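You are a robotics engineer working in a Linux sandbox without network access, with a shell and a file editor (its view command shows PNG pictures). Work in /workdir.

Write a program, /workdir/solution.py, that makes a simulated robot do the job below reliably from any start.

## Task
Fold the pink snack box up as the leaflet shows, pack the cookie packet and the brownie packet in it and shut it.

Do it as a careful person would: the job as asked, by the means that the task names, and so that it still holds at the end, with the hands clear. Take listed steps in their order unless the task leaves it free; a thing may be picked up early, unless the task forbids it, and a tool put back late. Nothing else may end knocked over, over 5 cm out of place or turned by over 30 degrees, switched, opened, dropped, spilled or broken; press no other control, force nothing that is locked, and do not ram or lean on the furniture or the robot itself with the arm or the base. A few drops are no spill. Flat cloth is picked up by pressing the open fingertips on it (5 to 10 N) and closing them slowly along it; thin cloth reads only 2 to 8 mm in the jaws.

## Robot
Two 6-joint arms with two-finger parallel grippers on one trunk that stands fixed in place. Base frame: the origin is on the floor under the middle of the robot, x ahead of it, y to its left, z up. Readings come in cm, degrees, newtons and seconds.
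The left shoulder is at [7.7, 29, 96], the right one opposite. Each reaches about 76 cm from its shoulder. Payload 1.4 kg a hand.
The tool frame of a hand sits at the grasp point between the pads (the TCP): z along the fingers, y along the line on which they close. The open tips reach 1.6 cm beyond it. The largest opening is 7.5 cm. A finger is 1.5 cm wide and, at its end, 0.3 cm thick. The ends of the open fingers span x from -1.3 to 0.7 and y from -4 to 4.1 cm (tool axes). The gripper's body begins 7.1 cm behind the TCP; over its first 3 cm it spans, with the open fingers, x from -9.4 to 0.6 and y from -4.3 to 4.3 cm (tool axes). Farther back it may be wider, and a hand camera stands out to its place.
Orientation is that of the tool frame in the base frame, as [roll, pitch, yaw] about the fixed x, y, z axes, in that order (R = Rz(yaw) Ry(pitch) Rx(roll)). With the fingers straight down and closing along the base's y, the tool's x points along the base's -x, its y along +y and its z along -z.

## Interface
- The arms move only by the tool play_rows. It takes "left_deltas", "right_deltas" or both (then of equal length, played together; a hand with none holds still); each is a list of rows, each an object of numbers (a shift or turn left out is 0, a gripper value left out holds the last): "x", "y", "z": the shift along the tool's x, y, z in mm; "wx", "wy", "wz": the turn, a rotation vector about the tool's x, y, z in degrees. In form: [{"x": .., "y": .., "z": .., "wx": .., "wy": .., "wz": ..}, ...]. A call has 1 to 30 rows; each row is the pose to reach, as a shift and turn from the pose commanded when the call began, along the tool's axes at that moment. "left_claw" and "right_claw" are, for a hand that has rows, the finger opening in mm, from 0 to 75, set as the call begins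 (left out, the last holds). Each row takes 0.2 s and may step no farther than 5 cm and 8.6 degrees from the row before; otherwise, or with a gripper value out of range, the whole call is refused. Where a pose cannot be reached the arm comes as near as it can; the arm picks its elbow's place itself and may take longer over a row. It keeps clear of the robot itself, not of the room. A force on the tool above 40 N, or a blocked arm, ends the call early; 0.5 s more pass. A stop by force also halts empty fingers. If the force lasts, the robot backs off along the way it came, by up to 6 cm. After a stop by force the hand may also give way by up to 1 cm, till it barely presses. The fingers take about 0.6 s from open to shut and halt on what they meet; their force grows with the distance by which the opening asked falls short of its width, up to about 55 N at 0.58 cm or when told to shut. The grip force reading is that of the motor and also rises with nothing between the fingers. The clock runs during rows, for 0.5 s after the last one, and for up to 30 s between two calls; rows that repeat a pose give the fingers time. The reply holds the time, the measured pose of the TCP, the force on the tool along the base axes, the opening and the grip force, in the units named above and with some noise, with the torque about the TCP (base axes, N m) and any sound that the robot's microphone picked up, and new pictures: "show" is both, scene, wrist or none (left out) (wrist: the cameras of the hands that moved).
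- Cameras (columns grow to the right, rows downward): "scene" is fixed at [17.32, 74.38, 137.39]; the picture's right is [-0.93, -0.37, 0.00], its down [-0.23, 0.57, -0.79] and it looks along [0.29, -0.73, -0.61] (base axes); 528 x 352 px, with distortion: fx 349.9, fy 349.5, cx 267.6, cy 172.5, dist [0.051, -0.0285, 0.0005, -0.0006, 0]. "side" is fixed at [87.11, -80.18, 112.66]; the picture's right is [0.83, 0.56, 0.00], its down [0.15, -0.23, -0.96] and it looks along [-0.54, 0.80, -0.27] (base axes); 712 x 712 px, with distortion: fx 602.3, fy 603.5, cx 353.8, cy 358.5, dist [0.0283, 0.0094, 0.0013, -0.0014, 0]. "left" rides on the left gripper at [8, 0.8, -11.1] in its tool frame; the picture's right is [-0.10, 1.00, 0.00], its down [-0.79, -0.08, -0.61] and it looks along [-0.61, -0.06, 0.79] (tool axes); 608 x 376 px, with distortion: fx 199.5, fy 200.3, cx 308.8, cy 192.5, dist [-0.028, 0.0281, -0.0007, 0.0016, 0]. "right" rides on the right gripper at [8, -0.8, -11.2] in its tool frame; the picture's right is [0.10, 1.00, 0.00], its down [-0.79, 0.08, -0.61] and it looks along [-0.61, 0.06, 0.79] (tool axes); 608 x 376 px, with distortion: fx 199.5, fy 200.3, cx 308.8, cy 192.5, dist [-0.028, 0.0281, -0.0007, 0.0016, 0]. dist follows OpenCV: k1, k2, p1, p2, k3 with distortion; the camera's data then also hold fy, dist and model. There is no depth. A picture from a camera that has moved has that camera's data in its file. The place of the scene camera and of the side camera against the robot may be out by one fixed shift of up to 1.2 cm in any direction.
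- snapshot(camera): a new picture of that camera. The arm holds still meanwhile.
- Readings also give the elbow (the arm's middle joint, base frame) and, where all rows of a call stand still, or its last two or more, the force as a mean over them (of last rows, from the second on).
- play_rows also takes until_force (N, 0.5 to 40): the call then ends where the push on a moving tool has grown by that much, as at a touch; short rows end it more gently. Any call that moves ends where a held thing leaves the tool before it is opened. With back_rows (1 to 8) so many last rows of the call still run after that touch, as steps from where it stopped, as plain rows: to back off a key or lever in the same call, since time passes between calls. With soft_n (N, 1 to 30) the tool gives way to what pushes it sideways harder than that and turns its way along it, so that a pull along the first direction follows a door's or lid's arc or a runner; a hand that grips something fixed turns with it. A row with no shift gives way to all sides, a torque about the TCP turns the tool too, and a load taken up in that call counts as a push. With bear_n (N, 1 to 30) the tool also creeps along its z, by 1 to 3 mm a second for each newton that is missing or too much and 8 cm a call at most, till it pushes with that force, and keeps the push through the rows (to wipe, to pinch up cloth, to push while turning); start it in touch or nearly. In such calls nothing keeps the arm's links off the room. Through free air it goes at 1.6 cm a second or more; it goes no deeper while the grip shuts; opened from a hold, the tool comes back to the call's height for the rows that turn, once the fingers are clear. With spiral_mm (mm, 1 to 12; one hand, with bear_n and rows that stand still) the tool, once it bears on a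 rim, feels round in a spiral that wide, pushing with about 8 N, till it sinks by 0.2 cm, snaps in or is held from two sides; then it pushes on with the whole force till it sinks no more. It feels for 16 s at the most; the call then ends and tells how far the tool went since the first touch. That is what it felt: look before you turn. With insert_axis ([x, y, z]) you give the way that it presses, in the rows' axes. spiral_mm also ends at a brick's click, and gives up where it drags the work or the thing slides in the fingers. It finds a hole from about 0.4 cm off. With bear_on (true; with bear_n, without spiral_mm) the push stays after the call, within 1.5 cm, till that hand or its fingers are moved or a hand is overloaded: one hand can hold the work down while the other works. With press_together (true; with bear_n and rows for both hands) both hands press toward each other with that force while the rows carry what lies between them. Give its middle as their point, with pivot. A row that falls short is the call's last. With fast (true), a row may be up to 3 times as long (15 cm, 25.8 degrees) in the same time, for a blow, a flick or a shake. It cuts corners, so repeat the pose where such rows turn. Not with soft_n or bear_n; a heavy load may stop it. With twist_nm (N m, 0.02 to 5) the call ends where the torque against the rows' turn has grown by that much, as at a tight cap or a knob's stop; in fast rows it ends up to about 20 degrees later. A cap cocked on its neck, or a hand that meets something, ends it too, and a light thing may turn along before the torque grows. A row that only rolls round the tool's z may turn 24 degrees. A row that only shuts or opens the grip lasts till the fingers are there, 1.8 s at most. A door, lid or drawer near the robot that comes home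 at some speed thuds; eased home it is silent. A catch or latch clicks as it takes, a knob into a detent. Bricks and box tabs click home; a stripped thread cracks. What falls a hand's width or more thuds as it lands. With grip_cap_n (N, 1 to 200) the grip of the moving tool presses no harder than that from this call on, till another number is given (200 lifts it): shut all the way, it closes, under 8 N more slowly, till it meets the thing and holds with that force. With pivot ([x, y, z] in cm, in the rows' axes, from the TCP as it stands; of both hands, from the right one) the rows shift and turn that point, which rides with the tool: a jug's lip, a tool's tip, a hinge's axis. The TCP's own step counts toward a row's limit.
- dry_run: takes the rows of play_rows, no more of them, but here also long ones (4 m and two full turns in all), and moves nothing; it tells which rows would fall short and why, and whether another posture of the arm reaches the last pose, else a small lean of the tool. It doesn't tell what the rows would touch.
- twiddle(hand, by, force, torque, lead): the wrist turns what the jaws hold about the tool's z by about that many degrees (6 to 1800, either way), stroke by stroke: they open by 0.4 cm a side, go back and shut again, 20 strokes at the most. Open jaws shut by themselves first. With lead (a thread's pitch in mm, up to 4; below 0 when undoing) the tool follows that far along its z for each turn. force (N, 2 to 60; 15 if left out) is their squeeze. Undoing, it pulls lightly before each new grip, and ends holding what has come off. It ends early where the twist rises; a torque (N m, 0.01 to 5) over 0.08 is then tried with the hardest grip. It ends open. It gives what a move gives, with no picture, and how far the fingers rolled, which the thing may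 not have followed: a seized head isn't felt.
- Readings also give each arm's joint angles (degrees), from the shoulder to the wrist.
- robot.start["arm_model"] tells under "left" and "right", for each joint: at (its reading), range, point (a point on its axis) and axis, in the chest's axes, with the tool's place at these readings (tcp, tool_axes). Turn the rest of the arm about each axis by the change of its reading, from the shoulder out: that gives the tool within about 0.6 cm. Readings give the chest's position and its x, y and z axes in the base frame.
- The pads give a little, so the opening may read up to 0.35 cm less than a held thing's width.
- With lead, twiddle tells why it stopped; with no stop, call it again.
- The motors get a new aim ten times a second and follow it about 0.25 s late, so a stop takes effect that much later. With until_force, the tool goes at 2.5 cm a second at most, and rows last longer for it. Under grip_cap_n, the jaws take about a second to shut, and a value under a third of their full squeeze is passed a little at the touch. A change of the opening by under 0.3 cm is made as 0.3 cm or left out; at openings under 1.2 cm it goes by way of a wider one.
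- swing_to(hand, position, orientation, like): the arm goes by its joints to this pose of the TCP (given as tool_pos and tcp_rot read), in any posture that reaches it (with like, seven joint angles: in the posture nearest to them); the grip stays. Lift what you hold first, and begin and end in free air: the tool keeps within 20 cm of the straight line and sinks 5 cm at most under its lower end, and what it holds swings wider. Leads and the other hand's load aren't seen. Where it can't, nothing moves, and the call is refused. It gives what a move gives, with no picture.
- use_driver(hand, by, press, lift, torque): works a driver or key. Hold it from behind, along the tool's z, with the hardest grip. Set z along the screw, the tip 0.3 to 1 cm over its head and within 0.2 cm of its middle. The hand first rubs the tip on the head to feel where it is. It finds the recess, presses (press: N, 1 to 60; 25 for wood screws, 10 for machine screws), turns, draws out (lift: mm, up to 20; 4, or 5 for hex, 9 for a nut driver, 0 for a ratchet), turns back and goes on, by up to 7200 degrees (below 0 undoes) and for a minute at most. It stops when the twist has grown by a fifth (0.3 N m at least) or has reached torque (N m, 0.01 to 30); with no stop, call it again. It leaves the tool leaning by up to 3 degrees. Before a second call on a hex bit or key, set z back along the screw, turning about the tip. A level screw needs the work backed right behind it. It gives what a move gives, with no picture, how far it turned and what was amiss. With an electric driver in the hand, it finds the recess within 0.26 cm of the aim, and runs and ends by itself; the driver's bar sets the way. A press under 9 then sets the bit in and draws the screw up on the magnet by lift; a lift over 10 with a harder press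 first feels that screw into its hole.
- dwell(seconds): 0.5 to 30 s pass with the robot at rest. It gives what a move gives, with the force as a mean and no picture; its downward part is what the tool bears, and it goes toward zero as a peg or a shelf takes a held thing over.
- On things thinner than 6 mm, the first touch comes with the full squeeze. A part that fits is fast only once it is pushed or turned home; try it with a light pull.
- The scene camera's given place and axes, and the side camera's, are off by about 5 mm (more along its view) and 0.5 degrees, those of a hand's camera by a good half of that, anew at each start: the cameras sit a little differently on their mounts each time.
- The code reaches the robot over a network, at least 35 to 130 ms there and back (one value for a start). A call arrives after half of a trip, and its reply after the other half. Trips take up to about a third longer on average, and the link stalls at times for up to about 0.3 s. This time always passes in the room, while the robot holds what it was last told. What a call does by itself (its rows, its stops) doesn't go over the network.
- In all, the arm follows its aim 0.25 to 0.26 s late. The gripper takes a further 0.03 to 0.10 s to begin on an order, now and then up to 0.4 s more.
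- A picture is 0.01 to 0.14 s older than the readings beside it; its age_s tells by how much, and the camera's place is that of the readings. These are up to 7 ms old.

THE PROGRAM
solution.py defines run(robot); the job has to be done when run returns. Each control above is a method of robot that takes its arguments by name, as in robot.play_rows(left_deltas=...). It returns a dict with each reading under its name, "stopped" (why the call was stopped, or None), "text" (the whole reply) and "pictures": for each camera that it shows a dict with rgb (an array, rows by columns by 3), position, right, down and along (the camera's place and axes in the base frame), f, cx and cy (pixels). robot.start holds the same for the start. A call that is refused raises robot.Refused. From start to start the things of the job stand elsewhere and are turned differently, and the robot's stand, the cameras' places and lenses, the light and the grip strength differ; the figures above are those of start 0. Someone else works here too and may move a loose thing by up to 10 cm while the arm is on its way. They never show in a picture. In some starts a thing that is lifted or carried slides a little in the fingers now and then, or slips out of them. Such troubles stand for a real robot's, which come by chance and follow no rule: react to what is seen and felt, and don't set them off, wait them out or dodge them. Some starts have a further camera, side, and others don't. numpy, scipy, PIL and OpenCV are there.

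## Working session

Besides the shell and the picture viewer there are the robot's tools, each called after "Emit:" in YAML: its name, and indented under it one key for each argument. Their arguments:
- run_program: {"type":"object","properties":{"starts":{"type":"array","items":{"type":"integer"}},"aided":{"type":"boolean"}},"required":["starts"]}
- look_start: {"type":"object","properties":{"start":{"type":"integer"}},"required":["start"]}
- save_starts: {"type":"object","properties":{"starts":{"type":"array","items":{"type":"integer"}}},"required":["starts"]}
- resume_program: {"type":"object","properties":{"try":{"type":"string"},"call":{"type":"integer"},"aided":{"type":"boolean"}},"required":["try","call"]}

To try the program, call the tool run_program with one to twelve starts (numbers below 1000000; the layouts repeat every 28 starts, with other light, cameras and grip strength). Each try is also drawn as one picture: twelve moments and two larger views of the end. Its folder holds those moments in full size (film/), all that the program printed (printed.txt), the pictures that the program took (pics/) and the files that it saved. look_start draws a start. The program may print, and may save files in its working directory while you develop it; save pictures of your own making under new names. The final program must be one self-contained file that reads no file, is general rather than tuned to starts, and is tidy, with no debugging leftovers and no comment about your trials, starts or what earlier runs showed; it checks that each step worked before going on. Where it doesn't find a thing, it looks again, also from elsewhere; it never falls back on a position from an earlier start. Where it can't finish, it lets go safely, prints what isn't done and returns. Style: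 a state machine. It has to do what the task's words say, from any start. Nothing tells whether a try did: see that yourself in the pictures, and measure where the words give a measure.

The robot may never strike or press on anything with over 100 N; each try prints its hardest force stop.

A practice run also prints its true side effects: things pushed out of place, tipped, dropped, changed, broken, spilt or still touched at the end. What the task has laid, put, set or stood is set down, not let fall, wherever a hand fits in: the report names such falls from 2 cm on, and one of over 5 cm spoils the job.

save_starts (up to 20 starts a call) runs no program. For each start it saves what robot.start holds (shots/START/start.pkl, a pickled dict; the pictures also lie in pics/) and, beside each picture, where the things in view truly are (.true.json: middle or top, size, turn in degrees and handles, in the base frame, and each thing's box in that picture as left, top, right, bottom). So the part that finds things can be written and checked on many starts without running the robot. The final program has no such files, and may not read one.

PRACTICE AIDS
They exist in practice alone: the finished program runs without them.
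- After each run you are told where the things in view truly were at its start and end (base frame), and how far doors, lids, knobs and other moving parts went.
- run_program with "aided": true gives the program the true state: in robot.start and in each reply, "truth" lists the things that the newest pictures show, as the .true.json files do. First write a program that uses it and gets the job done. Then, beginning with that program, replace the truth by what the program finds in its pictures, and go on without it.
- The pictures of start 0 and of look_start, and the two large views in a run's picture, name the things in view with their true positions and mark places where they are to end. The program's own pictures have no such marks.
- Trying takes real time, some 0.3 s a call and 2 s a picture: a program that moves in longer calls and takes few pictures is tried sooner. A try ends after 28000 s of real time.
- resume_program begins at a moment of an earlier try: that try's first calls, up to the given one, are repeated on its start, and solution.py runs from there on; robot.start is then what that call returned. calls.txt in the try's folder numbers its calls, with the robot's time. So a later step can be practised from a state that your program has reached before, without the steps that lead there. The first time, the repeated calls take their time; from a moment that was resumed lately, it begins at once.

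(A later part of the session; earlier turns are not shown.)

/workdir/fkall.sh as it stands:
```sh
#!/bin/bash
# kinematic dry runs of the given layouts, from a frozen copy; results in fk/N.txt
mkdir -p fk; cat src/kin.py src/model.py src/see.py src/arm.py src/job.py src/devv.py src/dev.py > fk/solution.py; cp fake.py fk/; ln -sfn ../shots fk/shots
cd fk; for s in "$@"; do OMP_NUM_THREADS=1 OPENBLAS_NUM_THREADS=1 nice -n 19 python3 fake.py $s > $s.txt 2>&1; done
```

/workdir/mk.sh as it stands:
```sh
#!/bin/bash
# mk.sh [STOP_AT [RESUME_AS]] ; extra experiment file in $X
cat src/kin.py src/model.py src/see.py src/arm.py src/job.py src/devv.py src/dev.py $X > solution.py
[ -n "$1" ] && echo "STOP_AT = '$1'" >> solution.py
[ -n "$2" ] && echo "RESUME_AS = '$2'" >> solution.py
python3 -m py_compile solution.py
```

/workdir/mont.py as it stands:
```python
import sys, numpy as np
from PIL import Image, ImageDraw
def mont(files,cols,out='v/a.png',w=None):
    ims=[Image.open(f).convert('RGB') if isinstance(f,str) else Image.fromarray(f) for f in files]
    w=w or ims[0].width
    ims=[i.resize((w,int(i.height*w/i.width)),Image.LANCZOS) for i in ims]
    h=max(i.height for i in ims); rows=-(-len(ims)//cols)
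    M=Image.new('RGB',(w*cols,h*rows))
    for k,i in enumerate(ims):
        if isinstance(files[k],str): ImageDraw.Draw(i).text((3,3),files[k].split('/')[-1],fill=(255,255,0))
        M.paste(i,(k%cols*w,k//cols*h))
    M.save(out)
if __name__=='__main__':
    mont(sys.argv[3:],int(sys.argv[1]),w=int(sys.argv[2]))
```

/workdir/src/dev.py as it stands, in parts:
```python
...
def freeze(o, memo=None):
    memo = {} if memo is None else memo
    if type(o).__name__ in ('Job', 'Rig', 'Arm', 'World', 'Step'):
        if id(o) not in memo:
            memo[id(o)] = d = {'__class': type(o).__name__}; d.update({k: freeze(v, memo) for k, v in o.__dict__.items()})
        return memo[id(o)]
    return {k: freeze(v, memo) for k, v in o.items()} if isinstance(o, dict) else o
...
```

```bash
cd /workdir; sed -n 520,1045p src/job.py
```

```text
        start = push(first, first)[0]
        rig.travel('right', start.back(ENTRY), 0)
        rig.move({'right': start}, speed=7)
        rig.move({'right': push(first, 125)}, speed=6)  #D
        brief(rig, 'right', 'half')  #D
        rig.move({'right': push(125, BACK_BEND)}, speed=4)
        self.wait(9)
        brief(rig, 'right', 'held')  #D
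        rig.move({'right': push(BACK_BEND, 80)}, speed=8)
        self.world.expect(7.0, back=90)
        self.world.expect(3.0, lid=2, ear_bL=-8, ear_bR=-8)
        self.world.loosen(0.5, 3)
        self.survey('right', ('front', 'back', 'ear_bR'), [self.imagine(back=first + 7)])
        return 'take_front' if self.world.angle('back') > 72 else None

    def hold(self, side, force=7.0):
        """Press the gripped box onto the table."""
        self.rig.move({side: self.rig.arms[side].goal.pushing(-force * UP)})

    def plan_grip(self, side, name, places, states, opening, other=None):
        """The best of the ways to take this wall from above, given states that the box is to go through."""
        k, options = NAMES.index(name), []
        frames = [self.world.frames(x) for x in states]
        for G, _, v, lean in self.pinches(name, (4.0,), places, [SIDE[side] * a for a in (15, 25, 35, 45)]):
            poses = [(F[k] @ G, opening, F) for F in frames] + [(frames[0][k] @ G @ pose(None, (0, 0, -5)), opening, frames[0])]
            options.append((((abs(lean) - 35) / 25) ** 2 + 0.1 * (5 - abs(v)), poses, G))
        return self.choose(side, options, other)[0]

    def take_front(self):
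        """With the base held down, the right hand pushes the front wall upright with one finger and shuts on it."""
        rig, rest = self.rig, self.world.angle('front')
        upright = self.imagine(front=90)
        G = self.plan_grip('right', 'front', (4, 5), [upright], SCOOP_OPENING)
        top = Step(self.world.frames(upright)[NAMES.index('front')] @ G, at=ORIGIN)

        def scoop(a, before=0.0, force=0.0):
            shift = (0, SCOOP_OPENING / 2 - WALL * cos(a) - CARD / 2 - before, min(WALL * sin(a) - 4.0, 0))
            return top.moved(self.level() @ shift).pushing(self.level() @ (0, force * sin(a), force * cos(a)))
        rig.travel('right', scoop(rest, 1.2).back(6.5), SCOOP_OPENING)
        self.look('right')
        top = Step(self.frames(front=90)[NAMES.index('front')] @ G, at=ORIGIN)
        rest = self.world.angle('front')
        rig.move({'right': scoop(rest, 1.0)}, speed=5)
        rig.move({'right': [scoop(a, 0, 3.0) for a in span(rest, 65, 5)]}, speed=3)
        brief(rig, 'right', 'scooped')  #D
        if not self.shut_on('right', 'front'):
            return None
        rig.move({'right': top})
        self.unpress('left')
        self.world.expect(3.0, front=90)
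        self.world.loosen(0.4, 1.5)
        self.look('left', 'right')
        return 'fold_ears'

    # ------------------------------------------------------------ ears and side walls
    def shift_box(self, holder):
        """Slide the held box to where the other hand works best."""
        self.park(OTHER[holder])
        way = self.way_to((44, 0, -90))
        print('shift to', way[-1])  #D
        self.hold(holder, 0)
        self.carry([self.imagine(place) for place in way], speed=7)
        self.hold(holder)
        self.world.loosen(0.5, 2)
        self.look(holder)

    def fold_ear(self, side, ear, top, seconds):
        """Sweep an ear round far beyond square, so that it springs back to square."""
        rig, s = self.rig, SIGN[ear[-1]]
        push = Push((ear,), (s * 12.8, 8.3 * (1 if 'b' in ear else -1)), lambda a: self.imagine(**{ear: a}), 1.2, sway=(81, 92))
        first = self.world.angle(ear) - 15
        steps = self.pusher(side, push, span(first, top, 45))
        rig.travel(side, steps(first, first)[0].back(ENTRY), 0)
        self.look(side)
        rig.move({side: steps(first, first)[0]}, speed=6)
        rig.move({side: steps(first, top)}, speed=6, turn=40)
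        brief(rig, side, 'swept')  #D
        self.wait(seconds)
        rig.move({side: steps(top, 70)}, speed=7, turn=40)
        self.world.expect(8.0, **{ear: 92})
        if 'b' in ear:
            self.world.expect(6.0, back=72)
        self.world.loosen(0.3, 1)
        self.survey(side, (ear,))
        brief(rig, side, 'rest')  #D

    def fold_ears(self):
        """While one hand holds the front wall, the other folds in the two ears on its side."""
        holder = next(iter(self.grips))
        side = OTHER[holder]
        if holder == 'right':
            self.shift_box(holder)
        for ear in ('ear_b', 'ear_f'):
            self.fold_ear(side, ear + side[0].upper(), 158, 4)
            if self.world.angle(ear + side[0].upper()) < 78:
                return None
        return 'hand_over' if side == 'left' else 'square_back'

    def hand_over(self):
        G = self.plan_grip('left', 'front', (-3, -4, -5), [self.world.x, self.rolled(1)], PINCH_OPENING)
        if not self.take('left', 'front', G):
            return None
        self.hold('right', 0)
        self.let_go('right')
        self.hold('left')
        return 'fold_ears'

    def square_back(self):
        """Folding the ears leaves the back wall leaning out; push it upright again."""
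        rig, first = self.rig, self.world.angle('back') - 6
        lean = Push(('lid', 'wingR'), (6.0, 17.5), lambda a: self.imagine(back=a, lid=0), ramp((80, 95), (0.4, 1.0)))
        push = self.pusher('right', lean, (first, 95))
        start = push(first, first)[0]
        rig.travel('right', start.back(ENTRY), 0)
        rig.move({'right': start}, speed=8)
        rig.move({'right': push(first, 95)}, speed=6, rest=5)
        brief(rig, 'right', 'squared')  #D
        rig.move({'right': push(95, 76)}, speed=4)
        brief(rig, 'right', 'left')  #D
        self.world.expect(2.5, back=86, lid=1)
        return 'fold_side'

    def rolled(self, s):
        """The box rolled about its other side's crease, so that the flap on this side is off the table."""
        other = {'outer' + ('L' if s > 0 else 'R'): ROLL} if self.world.angle('outer' + ('L' if s > 0 else 'R')) < 45 else {}
        return self.imagine(tip=(0, -s * ROLL, HALF_X * sin(ROLL)), **other)

    def bent(self, name, angle):
        """The estimate with this flap bent so far; an inner wall shares the bend with its wall's top."""
        if name.startswith('inner'):
            top = min(0.75 * angle, 25 + 0.4 * angle, 65)
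            return self.imagine(**{'outer' + name[-1]: 90, 'top' + name[-1]: top, name: angle - top})
        return self.imagine(**{name: angle})

    def roll_axes(self, roll, lean):
        """The tool axes that straddle a flap's crease, in the frame of the panel that carries it."""
        k = NAMES.index(roll.flap)
        along, out = np.abs(AXIS[k]), -cross(AXIS[k], UP)
        return rot(AXIS[k], -lean) @ aim(sin(roll.tilt) * along - cos(roll.tilt) * out, roll.camera * along)

    def rolling(self, roll, angle, force=0.0):
        """The step and opening at which one fingertip bends a flap so far while the other is behind its wall."""
        k, frames = NAMES.index(roll.flap), self.world.frames(self.bent(roll.flap, angle))
        inner = roll.flap.startswith('inner')
        wall, flap = frames[NAMES.index('outer' + roll.flap[-1] if inner else 'lid')], frames[k]
        point = PIVOT[k] + roll.place * np.abs(AXIS[k]) - (3.8 if inner else 3.0) * cross(AXIS[k], UP)
        tip = apply(flap, point - (CARD / 2 + 0.45 * max(cos(angle), 0)) * UP)
        opening = max(apply(inv(wall), tip)[2], 0) + np.interp(angle, (100, 140, 180), (1.0, 0.3, 0.05))
        R = self.roll_axes(roll, np.interp(angle, (0, 80), (roll.lean, 0)))
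        at = np.array([0, np.sign(R[2, 1]) * opening / 2, 1.6])
        return placed(tip, wall[:3, :3] @ R, at, force * flap[:3, 2]), opening

    def roll_poses(self, roll):
        return [(*self.rolling(roll, a, 3.5), self.world.frames(self.bent(roll.flap, a))) for a in (0, 50, 110, 175)]

    def roll_over(self, side, roll, force, lift=0.0):
        """Roll a flap over its crease and squeeze it against its wall."""
        rig = self.rig
        for a, b in zip(ROLL_KEYS, ROLL_KEYS[1:]):
            step, opening = self.rolling(roll, b, force)
            rig.insist({side: step}, claws={side: opening}, speed=4, rest=0)
            brief(rig, side, f'roll {b}')  #D
        rig.insist({side: self.rolling(roll, 180)[0].moved(lift * UP)}, claws={side: 0}, speed=1.5, rest=3, grip_cap_n=20)
        brief(rig, side, 'shut')  #D

    def fold_side(self):
        """Push a side flap upright, roll its inner wall over the ears and squeeze it home."""
        rig, holder = self.rig, next(iter(self.grips))
        side = OTHER[holder]
        s, S = SIDE[side], side[0].upper()
        outer, inner = 'outer' + S, 'inner' + S
        flap = Push((inner,), (s * 18.4, 0), lambda a: self.imagine(**{outer: a}), 1.4)

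        def raising(roll, lean, a, loaded=False):
            R = rot((0, -s, 0), 90) @ self.roll_axes(roll, np.interp(a, (20, 90), (lean, roll.lean)))
            return self.push_step(flap._replace(point=(s * 18.4, roll.place)), a, R, loaded)
        options = []
        for tilt, v, lean in itertools.product((22, 30, 38), (0, -1), (50, 40, 32)):
            roll = Roll(inner, v, tilt, -1, 22)
            poses = self.roll_poses(roll) + [(raising(roll, lean, a).T, 0, self.frames(**{outer: a})) for a in (20, 55)]
            options.append((tilt / 100 - 0.1 * v + (50 - lean) / 40, poses, (roll, lean)))
        (roll, lean), _ = self.choose(side, options)
        print('side', roll, lean)  #D
        under = lambda: raising(roll, lean, 20)
        rig.travel(side, under().moved(self.level() @ (s * 3.5, 0, 0)).back(4), 0)
        self.look(side)
        flat = self.world.x.copy()
        self.hold(holder, 0)
        start = under()
        self.carry([self.rolled(s)])
        rig.move({side: [start.moved(self.level() @ (s * 3.5, 0, 0)), start]}, speed=5)
        brief(rig, side, 'under')  #D
        self.carry([flat])
        self.hold(holder, 8)
        rig.move({side: [raising(roll, lean, a, True) for a in span(20, 88, 7)]}, speed=6)
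        brief(rig, side, 'outer')  #D
        if REAL and _last.get('B', 90) < 76: return None  #D
        rig.clicks = 0
        self.roll_over(side, roll, 3.3, 0.7)
        self.world.suppose(self.bent(inner, 180))
        self.grips[side] = outer
        self.home = rig.arms[side].goal.pushing(ORIGIN)
        return 'lock_side'

    def lock_side(self):
        """Squeeze the inner wall home and draw it down, so that its tabs click into their slots."""
        rig, (holder, side) = self.rig, self.grips
        home, S = self.home, side[0].upper()

        def squeeze(path, force, opening=0):
            rig.insist({side: path}, claws={side: opening}, speed=2, rest=3, grip_cap_n=force)
            brief(rig, side, f'lock {force}')  #D
        for attempt, (grip, pull) in enumerate(((6, 11), (10, 16), (4, 9))):
            if attempt:
                squeeze(home.moved(-0.9 * UP), 25)
                squeeze(home, 25, 1.8)
            if rig.clicks < 2:
                squeeze(home, 200 if rig.arms[side].opening > 1.1 else 25)
            if rig.clicks < 2:
                squeeze([home.pushing(-3 * UP), home.moved(-0.7 * UP).pushing(-pull * UP)], grip)
            if rig.clicks >= 2:
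                break
        squeeze(home.moved(-0.7 * UP), 30)
        if rig.clicks < 2:
            return None
        squeeze(home.moved(-0.5 * UP), 200, 2.6)
        self.world.expect(0.2, **{n + S: angle for n, angle in LOCKED.items()})
        self.world.expect(2.0 if side == 'right' else 0.2, front=88.5, back=88.5)
        self.world.loosen(0.4, 1.5)
        if side == 'left':
            self.let_go(side, back=7)
        else:
            squeeze(home, 200)
        self.hold(holder, 0)
        self.let_go(holder, back=7)
        if side == 'left':
            return 'take_snack'
        self.hold(side)
        return 'fold_side'

    # ------------------------------------------------------------ packing
    def mind_snacks(self, *others):
        """Keep the arms clear of the packets, but for these."""
        self.rig.things = np.vstack([NO_BALLS] + [carried(T, SNACK_BALLS) for n, T in self.snacks.items() if n not in others])

    def in_box(self, name):
        return inv(self.world.box()) @ self.snacks[name]

    def packed(self, name):
        """Whether this packet lies in one half of the box."""
        T = self.in_box(name)
        return 1.9 < abs(T[0, 3]) < 5.8 and abs(T[1, 3]) < 1.8 and abs(T[1, 1]) > 0.92

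    def lying(self, T):
        """This pose of a packet at the height of what it lies on."""
        x, y, _ = np.abs(apply(inv(self.world.box()), T[:3, 3]))
        on_board = (complex(*T[:2, 3]) - self.board[0]) / self.board[1]
        floor = CARD if x < HALF_X and y < HALF_Y else BOARD * (abs(on_board.real) < 8.5 and abs(on_board.imag) < 7)
        return pose(T[:3, :3], (*T[:2, 3], self.world.x[World.TABLE] + floor + SNACK_MIDDLE))

    def spot(self, name, view):
        """Seek a packet in this view near where it was last seen; tells whether it shows."""
        T, share = self.world.locate([view], name, self.snacks[name], 17, 0.34, range(-90, 90, 12))
        if share > 0.3:
            T, share = self.world.locate([view], name, self.lying(T), 8.5, 0.15, range(-9, 10, 3))
            self.snacks[name] = T
        spotted(self, name, view, T, share)  #D
        return share > 0.3

    def find_snack(self, name):
        """Look for a packet all over the table, with the fixed camera and then from above with the hands'."""
        table = pose(None, (48, -5, self.world.x[World.TABLE] + SNACK_MIDDLE))
        for camera, point in (('scene', None), ('right', (45, -15)), ('left', (42, 15)), ('right', (55, -35)), ('right', (32, -5))):
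            self.park(*(side for side in BASE if side != camera))
            if point:
                self.vantage(camera, np.array([(*point, table[2, 3])]))
            T, share = self.world.locate([self.rig.view(camera)], name, table, 42, 0.45, range(0, 180, 12))
            if share > 0.3:
                self.snacks[name] = self.lying(T)
                return True
        return False

    def plan_snack(self, name):
        """The hand, its pose on this packet and in the box, with which the packet is easiest to pack."""
        frames, box, plans = self.world.frames(), self.world.box(), []
        halves = [-np.sign(self.in_box(n)[0, 3]) for n in SNACKS if n != name and self.packed(n)] or (1, -1)
        self.mind_snacks(*SNACKS)
        for side in BASE:
            options = []
            for half, end, tilt, roll in itertools.product(halves, (0, 180), (30, 37, 44), (0, -8, 8)):
                G = placed(ORIGIN, aim((0, sin(tilt), -cos(tilt)), (0, -1, 0)), PAD).T
                grip = pose(rot(UP, end) @ rot((0, 1, 0), roll)) @ G
                slot = pose(rot((0, 1, 0), -9 * half), (3.25 * half, 0.3, CARD + SNACK_MIDDLE + 0.45))
                poses = [(pose(None, rise * UP) @ T, opening, frames) for rise in (0, 7)
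                         for T, opening in ((self.snacks[name] @ grip, 7.0), (box @ slot @ G, 5.4))]
                options.append((abs(roll) / 10 + tilt / 100 + 0.4 * (side == 'left'), poses, (side, grip, G, slot)))
            plans.append(self.choose(side, options, arm_balls(OTHER[side], PARK[OTHER[side]], 7.5)))
        self.mind_snacks(name)
        return min(plans, key=lambda plan: plan[1])[0]

    def take_snack(self):
        """Take the next packet gently across its width, looking for it on the way down."""
        rig, name = self.rig, next(n for n in SNACKS if not self.packed(n))
        side, grip, G, slot = self.plan_snack(name)
        arm, above = rig.arms[side], lambda height: Step(self.snacks[name] @ grip, at=PAD).moved(height * UP)
        self.park(OTHER[side])
        for height, allowed in ((7.0, 3.0), (3.0, 1.2)):
            rig.travel(side, above(height), 7.5)
            before = self.snacks[name]
            if not self.spot(name, rig.view(side)):
                return 'take_snack' if self.find_snack(name) else None
            if np.abs(apply(before, SNACK_BALLS[:, :3]) - apply(self.snacks[name], SNACK_BALLS[:, :3])).max() > allowed:
                return 'take_snack'
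        rig.move({side: above(2.6)}, speed=4)
        rig.settle(side, 0.15)
        rig.move({side: above(0)}, speed=4)
        brief(rig, side, 'down')  #D
        rig.move({}, claws={side: 0}, rest=5, grip_cap_n=SNACK_GRIP)
        brief(rig, side, 'grip')  #D
        if arm.opening < 4 or arm.opening > 6:
            rig.insist({}, claws={side: 7.5}, grip_cap_n=200)
        rig.insist({side: above(7)}, speed=6)
        arm.load = carried(inv(G), SNACK_BALLS)
        self.cargo = side, name, G, slot
        return 'put_snack'

    def put_snack(self):
        """Carry the packet into its half of the box and set it down."""
        rig, (side, name, G, slot) = self.rig, self.cargo
        arm, above = rig.arms[side], lambda height: Step(self.world.box() @ slot @ G, at=PAD).moved(height * UP)
        if 4 < arm.opening < 6:
            rig.travel(side, above(6.5))
        if 4 < arm.opening < 6:
            self.world.loosen(0.2, 0.7)
            self.look(side)
            held = arm.pose() @ inv(G)
            seen, share = self.world.locate(self.views, name, held, 9, 0.15, (0,))
            spotted(self, name, self.views[0], seen, share)  #D
            slid = (inv(held) @ seen)[1, 3] * (share > 0.35)
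            print('slid', slid)  #D
            G = pose(None, (0, -slid, 0)) @ G
            rig.move({side: above(6)}, speed=4)
            rig.settle(side, 0.15)
            rig.insist({side: above(0)}, speed=4, rest=2)
            brief(rig, side, 'set')  #D
            rig.insist({}, claws={side: arm.opening + 0.8}, rest=3, grip_cap_n=200)
            rig.insist({side: above(7)}, speed=5)
            self.snacks[name] = self.lying(self.world.box() @ pose(None, slot[:3, 3]))
        arm.load = NO_BALLS
        self.world.loosen(0.4, 1.5)
        self.survey(side, ('base',))
        if not (self.spot(name, self.views[0]) or self.find_snack(name)):
            return None
        for other in SNACKS:
            if other != name and self.packed(other):
                self.spot(other, self.views[0])
        self.mind_snacks(*filter(self.packed, SNACKS))
        return 'take_wings' if all(map(self.packed, SNACKS)) else 'take_snack'

    # ------------------------------------------------------------ the lid's flaps
    def through(self, **angles):
        """States that lead from the present one to these angles."""
        end = self.imagine(**angles)
        return [self.world.x + s * (end - self.world.x) for s in span(0, 1, 8 / max(np.abs(end - self.world.x).max(), 8))[1:]]

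    def hand_at(self, side, x):
        """The balls of a gripping arm in this state of the box."""
        return arm_balls(side, self.world.frames(x)[NAMES.index(self.grips[side])] @ self.grip_pose(side), 0.3)

    def pinch_poses(self, name, G, states, others):
        k, frames = NAMES.index(name), [self.world.frames(x) for x in states]
        poses = [(F[k] @ G, 0.3, F, other) for F, other in zip(frames, others)]
        return poses[::-1] + [(frames[0][k] @ G @ pose(None, (0, 0, -d)), PINCH_OPENING, frames[0], others[0]) for d in (0, 4)]

    def take_wings(self):
        """Each hand takes the lid's wing on its side by its faces."""
        self.world.expect(2.5, lid=self.world.angle('lid'), tuck=0, wingL=0, wingR=0)
        for side in BASE:
            name, options = 'wing' + side[0].upper(), []
            for bend in (WING_BEND, WING_BEND - 10, WING_BEND - 20):
                states = [self.imagine(**{name: a}) for a in span(0, bend, 45)]
                for G, _, v, lean in self.pinches(name, (3.8,), (19.5, 20.3), range(12, 61, 6)):
                    poses = self.pinch_poses(name, G, states, [FAR_AWAY] * len(states))
                    options.append(((WING_BEND - bend) / 10 + abs(lean - 33) / 100, poses, (G, bend)))
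            G, self.bends[name] = self.choose(side, options)[0]
            self.park(*(other for other in BASE if other != side and other not in self.grips))
            if not self.take(side, name, G):
                return None
        return 'fold_wings'

    def fold_wings(self):
        """Turn each wing far beyond square while the other hand, swung aside, holds the box by its wing."""
        rig, left, right = self.rig, self.bends['wingL'], self.bends['wingR']

        def clear(aside):
            x = self.imagine(wingL=aside, wingR=right)
            a, b = self.hand_at('left', x), self.hand_at('right', x)
            return (cdist(a[:, :3], b[:, :3]) - a[:, 3:] - b[:, 3]).min() > 3
        aside = next(filter(clear, range(75, 0, -5)), 0)
        print('aside', aside)  #D
        self.carry(self.through(wingL=left), speed=8, turn=35)
        self.wait(4)
        self.carry(self.through(wingL=aside, wingR=right), speed=8, turn=35)
        self.wait(4)
        self.carry(self.through(wingR=SPRING_BACK * right), speed=8, turn=35)
        self.let_go('right')
        brief(rig, 'right', 'free')  #D
        self.world.expect(4.0, wingR=SPRING_BACK * right)
        return 'fold_tuck'

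    def fold_tuck(self):
        """The left hand holds the lid by its wing while the right hand turns the tuck flap over."""
        rig, options = self.rig, []
        for first, last, wing in itertools.product((30, 20), (0, -15), (70, 55, 40)):
            states = [self.imagine(lid=first + s * (last - first), tuck=s * TUCK_BEND, wingL=wing) for s in (0, 0.35, 0.7, 1)]
            others, k = [self.hand_at('left', x) for x in states], NAMES.index('wingL')
            cost = max(rig.trouble('left', F[k] @ self.grip_pose('left'), 0.3, F, FAR_AWAY) for F in map(self.world.frames, states[::3]))
            for G, _, _, _ in self.pinches('tuck', (3.8,), (-3, 0, 3), range(0, 61, 12)):
                options.append((cost + first / 100 - last / 40 - wing / 60, self.pinch_poses('tuck', G, states, others), (G, first, last, wing)))
        G, first, last, wing = self.choose('right', options)[0]
        print('tuck', G[:3, 2:].T, first, last, wing)  #D
        self.carry(self.through(lid=first, wingL=wing))
        self.world.expect(3.0, lid=first, tuck=0)
        self.world.loosen(0.4, 1.5)
        if not self.take('right', 'tuck', G):
            return None
        self.carry(self.through(lid=last, tuck=TUCK_BEND), speed=8, turn=35)
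        self.wait(2)
        self.carry(self.through(lid=first / 2, tuck=SPRING_BACK * TUCK_BEND), speed=8, turn=35)
        self.let_go('right')
        self.world.expect(5.0, tuck=SPRING_BACK * TUCK_BEND)
        self.park('right')
        self.carry(self.through(wingL=100), speed=8, turn=35)
        self.carry(self.through(wingL=SPRING_BACK * self.bends['wingL']), speed=8, turn=35)
        self.let_go('left')
        self.world.expect(4.0, lid=first / 2, wingL=self.world.angle('wingL'))
        self.world.loosen(0.5, 2.5)
        self.survey('left', ('front', 'outerL', 'wingL'))
        return 'close_lid'

    # ------------------------------------------------------------ closing
    def hold_ridge(self, states, force):
        """Hold the box down by the top of its left wall, with the fingers leaning away from the lid."""
        frames, options = [self.world.frames(x) for x in states], []
        for v, lean, tilt, camera in itertools.product((-2, 0), (32, 40, 48), (-15, 0, 15, 30), (-1, 1)):
            R = rot((1, 0, 0), tilt) @ aim((sin(lean), 0, -cos(lean)), (0, camera, 0))
            step = self.step((-8.7, v, WALL + CARD), R, lowest(R))
            options.append((lean / 30 + abs(tilt) / 40, [(step.moved(0.2 * UP).pushing(-force * UP), 0, F) for F in frames], step))
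        step = self.choose('left', options)[0]
        held = inv(self.world.box()) @ step.T
        self.rig.travel('left', step.moved(2.5 * UP), 0)
        self.look('left')
        self.press('left', Step(self.world.box() @ held, at=step.at), force, 1.2)

    def close_lid(self):
        """With one fingertip on the tuck flap, swing the lid down and lead the flap in behind the front wall."""
        rig, lid, tuck = self.rig, self.world.angle('lid'), self.world.angle('tuck')
        first = min(lid, 30)
        shape = ramp((first - 5, first, first + 15, 50, 60, 76), (tuck - 8, tuck, 85, 102, 114, 112))
        state = lambda a: self.imagine(lid=a, tuck=shape(a), **{n: max(self.world.angle(n), 88 * (a > 35)) for n in ('wingL', 'wingR')})
        self.hold_ridge([state(a) for a in (first, 40, 60, 76)], 14)
        lead = Push(('tuck',), (-1.0, 25.9), state, ramp((first, 50, 60), (0.8, 3.0, 4.0)))
        push = self.pusher('right', lead, (first - 5, 38, 58, 76))
        rig.travel('right', push(first - 5, first - 5)[0].back(ENTRY), 0)
        self.look('right')
        rig.move({'right': push(first - 5, first - 5)[0]}, speed=6)
        last = first - 5  #D
        for a in (first + 15, 40, 50, 58, 64, 70, 76):  #D
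            rig.move({'right': push(last, a)}, speed=4)  #D
            brief(rig, 'right', f'lid {a:.0f}')  #D
            last = a  #D
        self.wait(3)
        rig.move({'right': rig.arms['right'].goal.pushing(ORIGIN).moved(self.level() @ (0, -2.5, 2))}, speed=4)
        self.wait(1)
        brief(rig, 'right', 'off')  #D
        self.world.suppose(self.imagine(lid=72, tuck=95, wingL=88, wingR=88))
        self.world.expect(6.0, lid=72, tuck=95)
        self.look('right')
        return 'press_lid'

    def press_lid(self):
        """Press the lid home."""
        rig, first = self.rig, self.world.angle('lid') - 8
        home = Push(('lid',), (0.0, 22.0), lambda a: self.imagine(lid=a, tuck=90), ramp((first, 88, 93), (1.5, 3.0, 7.0)))
        push = self.pusher('right', home, (first, 93))
        rig.travel('right', push(first, first)[0].back(3), 0)
        last = first  #D
        for a in (80, 86, 90, 93):  #D
            rig.move({'right': push(last, a)}, speed=3)  #D
            brief(rig, 'right', f'lid {a:.0f}')  #D
            last = a  #D
        self.wait(5)
        rig.move({'right': push(93, 70)}, speed=4)
        self.unpress('left')
        self.wait(3)
        brief(rig, 'right', 'off')  #D
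        self.world.expect(3.0, lid=89, tuck=90)
        self.survey('right', ('front', 'lid'))
        self.park('left', 'right')
        return None


EAR_OPENING = 5.0
PINCH_OPENING = 2.6
SCOOP_OPENING = 4.5
SAG = 4.0
ENTRY = 5.0
LIFT_TIP = 17.0
LOW_TIP = 8.0
BACK_BEND = 172.0
FORK_BEND = 118.0
PROP_TIP = 11.0
ROLL = 10.0
WING_BEND = 135.0
TUCK_BEND = 108.0
SPRING_BACK = 0.59
SNACK_GRIP = 4.0
PAD = np.array([0.0, 0.0, 1.1])
LOCKED = {'outer': 90, 'top': 84, 'inner': 96, 'ear_f': 90, 'ear_b': 90}
SIGN = {'R': 1, 'L': -1}
SIDE = {'right': 1, 'left': -1}
FAR_AWAY = np.array([[0.0, 0.0, 0.0, 1.0]])
PARK = {'left': pose(aim(heading(0, 80), heading(0, 170)), (31, 42, 97)),
        'right': pose(aim(heading(15, 80), heading(15, 170)), (31, -26, 97))}
PUSH_AXES = hands(range(0, 360, 22), (12, 25, 40, 55), 30) + hands(range(0, 360, 45), (70,), 30)
ROLL_KEYS = (0, 25, 50, 75, 100, 122, 140)
```

```bash
cd /workdir; python3 - <<'E'
import re
p='src/dev.py'; s=open(p).read()
s=s.replace("d.update({k: freeze(v, memo) for k, v in o.__dict__.items()})","d.update({k: freeze(v, memo) if k != 'views' else [] for k, v in o.__dict__.items()})")
open(p,'w').write(s)
E
./mk.sh "" after_lock; chmod +x fkall.sh; (nohup ./fkall.sh 16 1 10 20 26 0 8 13 21 6 11 18 22 12 9 27 5 2 3 4 7 14 15 17 19 23 24 > /dev/null 2>&1 &) ; sleep 2; ls fk; cat fake.py | head -60
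```

```text
16.txt
fake.py
shots
solution.py
# kinematic stand-in: checks that a program runs and that its poses are reachable
import pickle, sys, json, numpy as np, os
os.environ.setdefault('ST', sys.argv[1])
import solution as S
from scipy.spatial.transform import Rotation
RIG=[]
_init=S.Rig.__init__
def init(s,r): _init(s,r); RIG.append(s)
S.Rig.__init__=init
class Fake:
    def __init__(s,st):
        s.start=pickle.load(open(f'shots/{st}/start.pkl','rb'))
        s.start['truth']=json.load(open(f'shots/{st}/pics/000_scene.true.json'))['things']
        s.r=dict(s.start); s.T={h:S.read_pose(s.r,h) for h in S.BASE}; s.t=0; s.n=0
        s.lens={h:S.inv(s.T[h])@S.View(h,s.r['pictures'][h]).given for h in S.BASE}
    def rep(s):
        for h,T in s.T.items(): s.r[h+'_tool_pos']=T[:3,3].tolist(); s.r[h+'_tcp_rot']=Rotation.from_matrix(T[:3,:3]).as_euler('xyz',degrees=True).tolist()
        s.r['time']=s.t; s.n+=1; return dict(s.r)
    def play_rows(s,**k):
        P={}
        for h in S.BASE:
            if h+'_deltas' in k:
                P[h]=[s.T[h]@S.pose(S.from_turn([r['wx'],r['wy'],r['wz']]),np.array([r['x'],r['y'],r['z']])/10) for r in k[h+'_deltas']]
                w=min(P[h],key=lambda T:S.slack(h,T))
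                if S.slack(h,w)<2: print('call',s.n+1,h,'slack',round(S.slack(h,w),1),S.solve_arm(h,w)[0].round())
                s.T[h]=P[h][-1]; n=len(P[h])
            if h+'_claw' in k: s.r[h+'_gripper_width']=max(k[h+'_claw']/10, 5.0 if k.get('grip_cap_n')==S.SNACK_GRIP else 0.2)
        s.r['text']='click click' if k.get('grip_cap_n')==6 else ''
        g=99;lo=99;sh=99;pk=99
        for i in range(n):
            a,b=(S.arm_balls(h,P[h][i] if h in P else s.T[h],s.r[h+'_gripper_width']) for h in S.BASE)
            g=min(g,(np.linalg.norm(a[:,None,:3]-b[None,:,:3],axis=-1)-a[:,3:]-b[:,3]).min())
            th=RIG[-1].things if RIG else []
            if len(th): pk=min(pk,(S.cdist(np.vstack([a,b])[:,:3],th[:,:3])-th[:,3]-np.vstack([a,b])[:,3:]).min())
            c=np.vstack([a[48:-8],b[48:-8]]); lo=min(lo,(c[:,2]-c[:,3]-76).min())
            sh=min(sh,(np.hypot(np.maximum(c[:,0]-14,0),np.maximum(c[:,2]-89.5,0))-c[:,3]).min())
        if g<1 or lo<0.5 or sh<1.5 or pk<0.7: print('call',s.n+1,'arms gap %.1f table %.1f shelf %.1f packets %.1f'%(g,lo,sh,pk))
        s.t+=0.2*n+0.6; return s.rep()
    def swing_to(s,hand,position,orientation):
        s.T[hand]=S.pose(Rotation.from_euler('xyz',orientation,degrees=True).as_matrix(),position); return s.rep()
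    def snapshot(s,camera):
        p=dict(s.start['pictures'][camera]); p['rgb']=p['rgb']*0; s.t+=0.2
        if camera in S.BASE:
            C=s.T[camera]@s.lens[camera]; p.update(position=C[:3,3],right=C[:3,0],down=C[:3,1],along=C[:3,2])
        s.n+=1; return dict(pictures={camera:p},text='',stopped=None,truth=s.start['truth'])
    def dwell(s,seconds): s.t+=seconds; return s.rep()
S.Arm.give=lambda *a:0
S.Arm.lag=lambda *a:np.zeros(6)
def touch(self,side,step,way=None): self.move({side:step}); return 0.0
S.Rig.touch=touch
S.Rig.look=lambda g,*c,**k:({'share':1.0,'seen':np.full(17,30.),'agreed':np.full(17,30.)},[g.view(x) for x in c])
S.Job.spot=lambda *a:True
if __name__=="__main__":
    f=Fake(int(sys.argv[1])%28); S.run(f); print("time",round(f.t),"calls",f.n)
```

Emit:
resume_program:
  try: "025_start25"
  call: 207
  aided: true

```text
start 25: the program ran to its end; ended at 597 s after 57 calls; force stops 0; side effects: none; picture: runs/027_start25/film.png
truly, at the start (base frame, cm): pink snack box middle [45.2, 7.1, 76.1], turned -106.0 degrees; cookie packet middle [60.1, -20.4, 77.6], turned -130.0 degrees; pink snack box inside top [45.6, 7.0, 76.3], turned -106.0 degrees; brownie packet middle [54.5, -27.2, 77.6], turned -130.0 degrees; pink snack box front wall middle [36.8, 9.5, 76.1], turned to 0.0 degrees (shut 90.0, open 0.0); pink snack box right front ear middle [33.8, -1.3, 76.1], turned to -0.0 degrees (shut 90.0, open 0.0); pink snack box left front ear middle [39.9, 20.3, 76.1], turned to -0.0 degrees (shut 90.0, open 0.0); pink snack box right outer wall middle [42.1, -3.9, 76.1], turned to 0.0 degrees (shut 90.0, open 0.0); pink snack box right wall top middle [41.2, -6.8, 76.1], turned to 0.0 degrees (shut 90.0,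 open 0.0); pink snack box left outer wall middle [48.3, 18.2, 76.1], turned to 0.0 degrees (shut 90.0, open 0.0); pink snack box right inner wall middle [40.4, -9.6, 76.1], turned to 0.0 degrees (shut 90.0, open 0.0); pink snack box left wall top middle [49.2, 21.1, 76.1], turned to 0.0 degrees (shut 90.0, open 0.0); pink snack box back wall middle [53.7, 4.7, 76.1], turned to -0.0 degrees (shut 90.0, open 0.0); pink snack box left inner wall middle [50.0, 23.9, 76.1], turned to 0.0 degrees (shut 90.0, open 0.0); pink snack box right back ear middle [50.5, -6.0, 76.1], turned to 0.0 degrees (shut 90.0, open 0.0); pink snack box left back ear middle [56.6, 15.5, 76.1], turned to 0.0 degrees (shut 90.0, open 0.0)
truly, at the end (base frame, cm): pink snack box middle [43.4, 4.8, 76.1], turned -90.0 degrees; cookie packet middle [44.1, 1.2, 77.3], turned -87.0 degrees; pink snack box inside top [43.8, 4.8, 76.3], turned -90.0 degrees; brownie packet middle [44.4, 8.5, 77.3], turned -90.0 degrees; pink snack box right lid wing middle [49.8, -4.8, 87.6], turned to 1.3 degrees (shut 90.0, open 0.0); pink snack box right wall top middle [43.4, -3.7, 81.5], turned to 83.7 degrees (shut 90.0, open 0.0); pink snack box right back ear middle [46.8, -3.7, 78.7], turned to 89.5 degrees (shut 90.0, open 0.0); pink snack box right outer wall middle [43.4, -4.0, 78.8], turned to 89.5 degrees (shut 90.0, open 0.0); pink snack box right inner wall middle [43.4, -3.3, 78.9], turned to 95.5 degrees (shut 90.0, open 0.0); pink snack box right front ear middle [39.9, -3.7, 78.7], turned to 89.5 degrees (shut 90.0, open 0.0); pink snack box lid middle [49.8, 4.8, 87.4], turned to -1.4 degrees (shut 90.0, open 0.0); pink snack box back wall middle [49.6, 4.8, 78.8], turned to 89.2 degrees (shut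 90.0, open 0.0); pink snack box tuck flap middle [50.2, 4.8, 95.7], turned to -0.7 degrees (shut 90.0, open 0.0); pink snack box front wall middle [37.2, 4.9, 78.8], turned to 89.4 degrees (shut 90.0, open 0.0); pink snack box left wall top middle [43.4, 13.4, 81.5], turned to 84.4 degrees (shut 90.0, open 0.0); pink snack box left back ear middle [46.9, 13.3, 78.7], turned to 89.5 degrees (shut 90.0, open 0.0)
truly, parts that move: pink snack box front wall turns from 90 (shut) to 0 (open) degrees: 0 at the start, 0 to 89.4 on the way, 89.4 at the end; pink snack box right front ear turns from 90 (shut) to 0 (open) degrees: -0 at the start, -0 to 89.7 on the way, 89.5 at the end; pink snack box left front ear turns from 90 (shut) to 0 (open) degrees: -0 at the start, -0 to 89.5 on the way, 89.5 at the end; pink snack box right outer wall turns from 90 (shut) to 0 (open) degrees: 0 at the start, 0 to 90.1 on the way, 89.5 at the end; pink snack box right wall top turns from 90 (shut) to 0 (open) degrees: 0 at the start, 0 to 84.3 on the way, 83.7 at the end; pink snack box left outer wall turns from 90 (shut) to 0 (open) degrees: 0 at the start, 0 to 89.6 on the way, 89.5 at the end; pink snack box right inner wall turns from 90 (shut) to 0 (open) degrees: 0 at the start, 0 to 96.2 on the way, 95.5 at the end; pink snack box left wall top turns from 90 (shut) to 0 (open) degrees: 0 at the start, 0 to 84.8 on the way, 84.4 at the end
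```

```bash
cd /workdir; cat runs/027_start25/out.txt; ls runs/027_start25 | head -50
```

```text
resume /workdir/runs/025_start25/ck_207_take_lid.key 0.05
212 carried l -8.3,-2.0,3.7 F -0,0,0 w 0.88 F=89 B=89 efR=90 oR=90 tR=84 iR=96 efL=90 oL=90 tL=85 iL=96 co=60.1,-20.4,77.6,-130 br=54.5,-27.2,77.6,-130 box=43.3,4.8,-90
216 look  l 0.77 n111 d 0.5,-0.2,-1.1  
== 217 t501 -> take_snack F=89 B=89 tuck=-1 efR=90 oR=90 tR=84 iR=96 oL=90 tL=84 iL=95 co=60.1,-20.4,77.6,-130 br=54.5,-27.2,77.6,-130 box=43.3,4.8,-90
 plan plan_snack l cost 335.8 worst 2/4 334.2 strain 333.9 ball 71 gap 1.3 wingR [-41  81  14  41  85  -7]
220 spot cookie r 0.78 [-0.  -0.5 -0.2] 0
222 spot cookie r 0.65 [-0.2 -0.5 -0.2] -6
227 down r 25.2,16.6,1.7 F -0,0,-0 w 7.5 ebR=90 wR=1
228 grip r 25.2,16.5,1.4 F -0,-0,1 w 5.32 co=59.9,-20.6,77.6,-131
== 229 t521 -> put_snack F=89 B=89 tuck=-1 efR=90 ebR=90 oR=90 tR=84 iR=96 wR=1 co=59.5,-20.7,84.4,-131,t1 br=54.5,-27.2,77.6,-130 box=43.3,4.8,-90
231 look  r 0.60 n161 d 0.7,-0.2,-1.1  
231 spot cookie r 0.35 [ 0.2 -0.5 -0.1] -5
slid 0.0
235 set r 3.5,0.3,1.6 F -0,-0,1 w 5.32 co=44.0,1.3,77.7,-86,t10
239 look  r 0.78 n76 d 0.7,-0.3,-0.4  
239 spot cookie r 0.71 [ 1.5 -0.  -0.2] 2
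== 240 t547 -> take_snack F=89 B=89 efR=90 ebR=90 oR=90 tR=84 iR=96 wR=1 efL=90 tL=84 iL=95 co=44.1,1.2,77.3,-87 br=54.5,-27.2,77.6,-130 box=43.3,4.8,-90
 plan plan_snack l cost 415.6 worst 2/4 414.0 strain 414.0 ball 0 gap 8.7 table [-49  81  14  41  91 -12]
242 spot brownie r 0.75 [ 0.1 -0.6 -0.2] -6
244 spot brownie r 0.63 [-0.1 -0.3 -0.2] 0
247 down r 31.9,10.4,1.5 F -0,-0,0 w 7.5 
248 grip r 31.9,10.5,1.4 F -0,-1,1 w 5.2 br=54.4,-27.3,77.6,-129
== 249 t564 -> put_snack B=89 tuck=-1 efR=90 ebR=90 oR=90 tR=84 iR=96 wR=1 tL=84 co=44.1,1.2,77.3,-87 br=54.6,-27.3,84.8,-129 box=43.3,4.8,-90
251 look  r 0.72 n130 d 0.8,-0.2,-0.6  
251 spot brownie r 0.16 [ 0.2 -0.3 -0.1] 0
slid 0.0
253 set r -3.6,0.3,2.0 F -0,1,-1 w 5.2 br=44.4,8.4,77.9,-90,t9 box=43.4,4.8,-90
257 look  r 0.83 n71 d 0.7,-0.3,-0.5  
257 spot brownie r 0.71 [ 1.9 -0.4 -0.3] 5
257 spot cookie r 0.70 [ 1.6 -0.  -0.3] -4
== 258 t586 -> take_snack F=89 B=89 efR=90 ebR=90 oR=90 tR=84 iR=96 wR=1 efL=90 tL=84 iL=95 co=44.1,1.2,77.3,-87 br=44.4,8.5,77.3,-90 box=43.4,4.8,-90
 plan plan_snack l cost 2.7 worst 0/4 1.1 strain 0.0 ball 41 gap -0.1 topL [-37  40 103  12 119 -33]
 plan plan_snack r cost 2.3 worst 0/4 1.1 strain 0.0 ball 41 gap -0.1 topL [46 51 83 12 72 38]
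260 spot brownie r 0.47 [  4.4 -15.2  -0.5] 11
== 261 t592 -> take_snack F=89 B=89 lid=-2 tuck=-1 ebR=90 tR=84 iR=96 efL=90 oL=90 tL=84 iL=95 co=44.1,1.2,77.3,-87 br=44.4,8.5,77.3,-90 box=43.4,4.8,-90
 plan plan_snack l cost 4.3 worst 0/4 3.4 strain 0.0 ball 44 gap -0.5 topR [-49  60  67  27 127 -51]
 plan plan_snack r cost 3.9 worst 0/4 3.4 strain 0.0 ball 44 gap -0.5 topR [ 32  38 114 -14  76  16]
263 spot brownie r 0.69 [ 0.5  0.  -0.3] 2
== 264 t597 -> take_snack F=89 B=89 lid=-1 tuck=-1 efR=90 ebR=90 oR=90 tR=84 iR=96 wR=1 ebL=90 tL=84 co=44.1,1.2,77.3,-87 br=44.4,8.5,77.3,-90 box=43.4,4.8,-90
Traceback (most recent call last):
  File "solution.py", line 2205, in run
    state = getattr(job, state)(); count += 1
  File "solution.py", line 1856, in take_snack
    rig, name = self.rig, next(n for n in SNACKS if not self.packed(n))
                          ~~~~^^^^^^^^^^^^^^^^^^^^^^^^^^^^^^^^^^^^^^^^^
StopIteration

calls.txt
ck_217_take_snack.key
ck_217_take_snack.pkl
ck_229_put_snack.key
ck_229_put_snack.pkl
ck_240_take_snack.key
ck_240_take_snack.pkl
ck_249_put_snack.key
ck_249_put_snack.pkl
ck_258_take_snack.key
ck_258_take_snack.pkl
ck_261_take_snack.key
ck_261_take_snack.pkl
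ck_264_take_snack.key
ck_264_take_snack.pkl
film
film.png
log.pkl
o216_left.jpg
o231_right.jpg
o239_right.jpg
o251_right.jpg
o257_right.jpg
out.txt
pics
printed.txt
s220_cookie.jpg
s222_cookie.jpg
s231_cookie.jpg
s239_cookie.jpg
s242_brownie.jpg
s244_brownie.jpg
s251_brownie.jpg
s257_brownie.jpg
s257_cookie.jpg
s260_brownie.jpg
s263_brownie.jpg
solution.py
```

View /workdir/runs/027_start25/film.png

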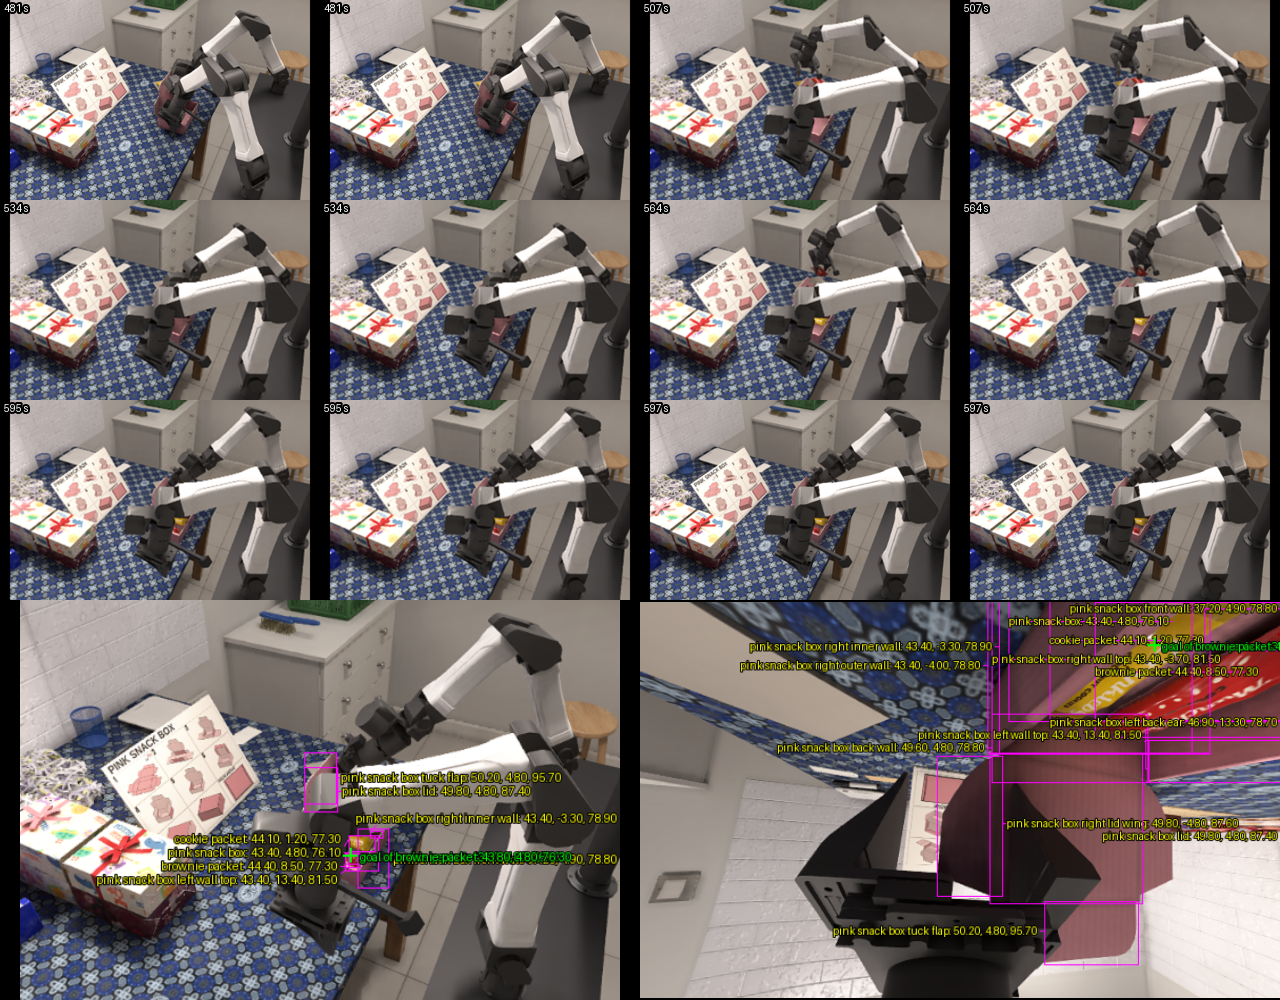

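```bash
cd /workdir; r=runs/027_start25; python3 mont.py 3 500 $r/s220_cookie.jpg $r/s222_cookie.jpg $r/s231_cookie.jpg $r/s239_cookie.jpg $r/s251_brownie.jpg $r/s257_brownie.jpg $r/s242_brownie.jpg $r/s260_brownie.jpg $r/o257_right.jpg
```

```text
(no output)
```

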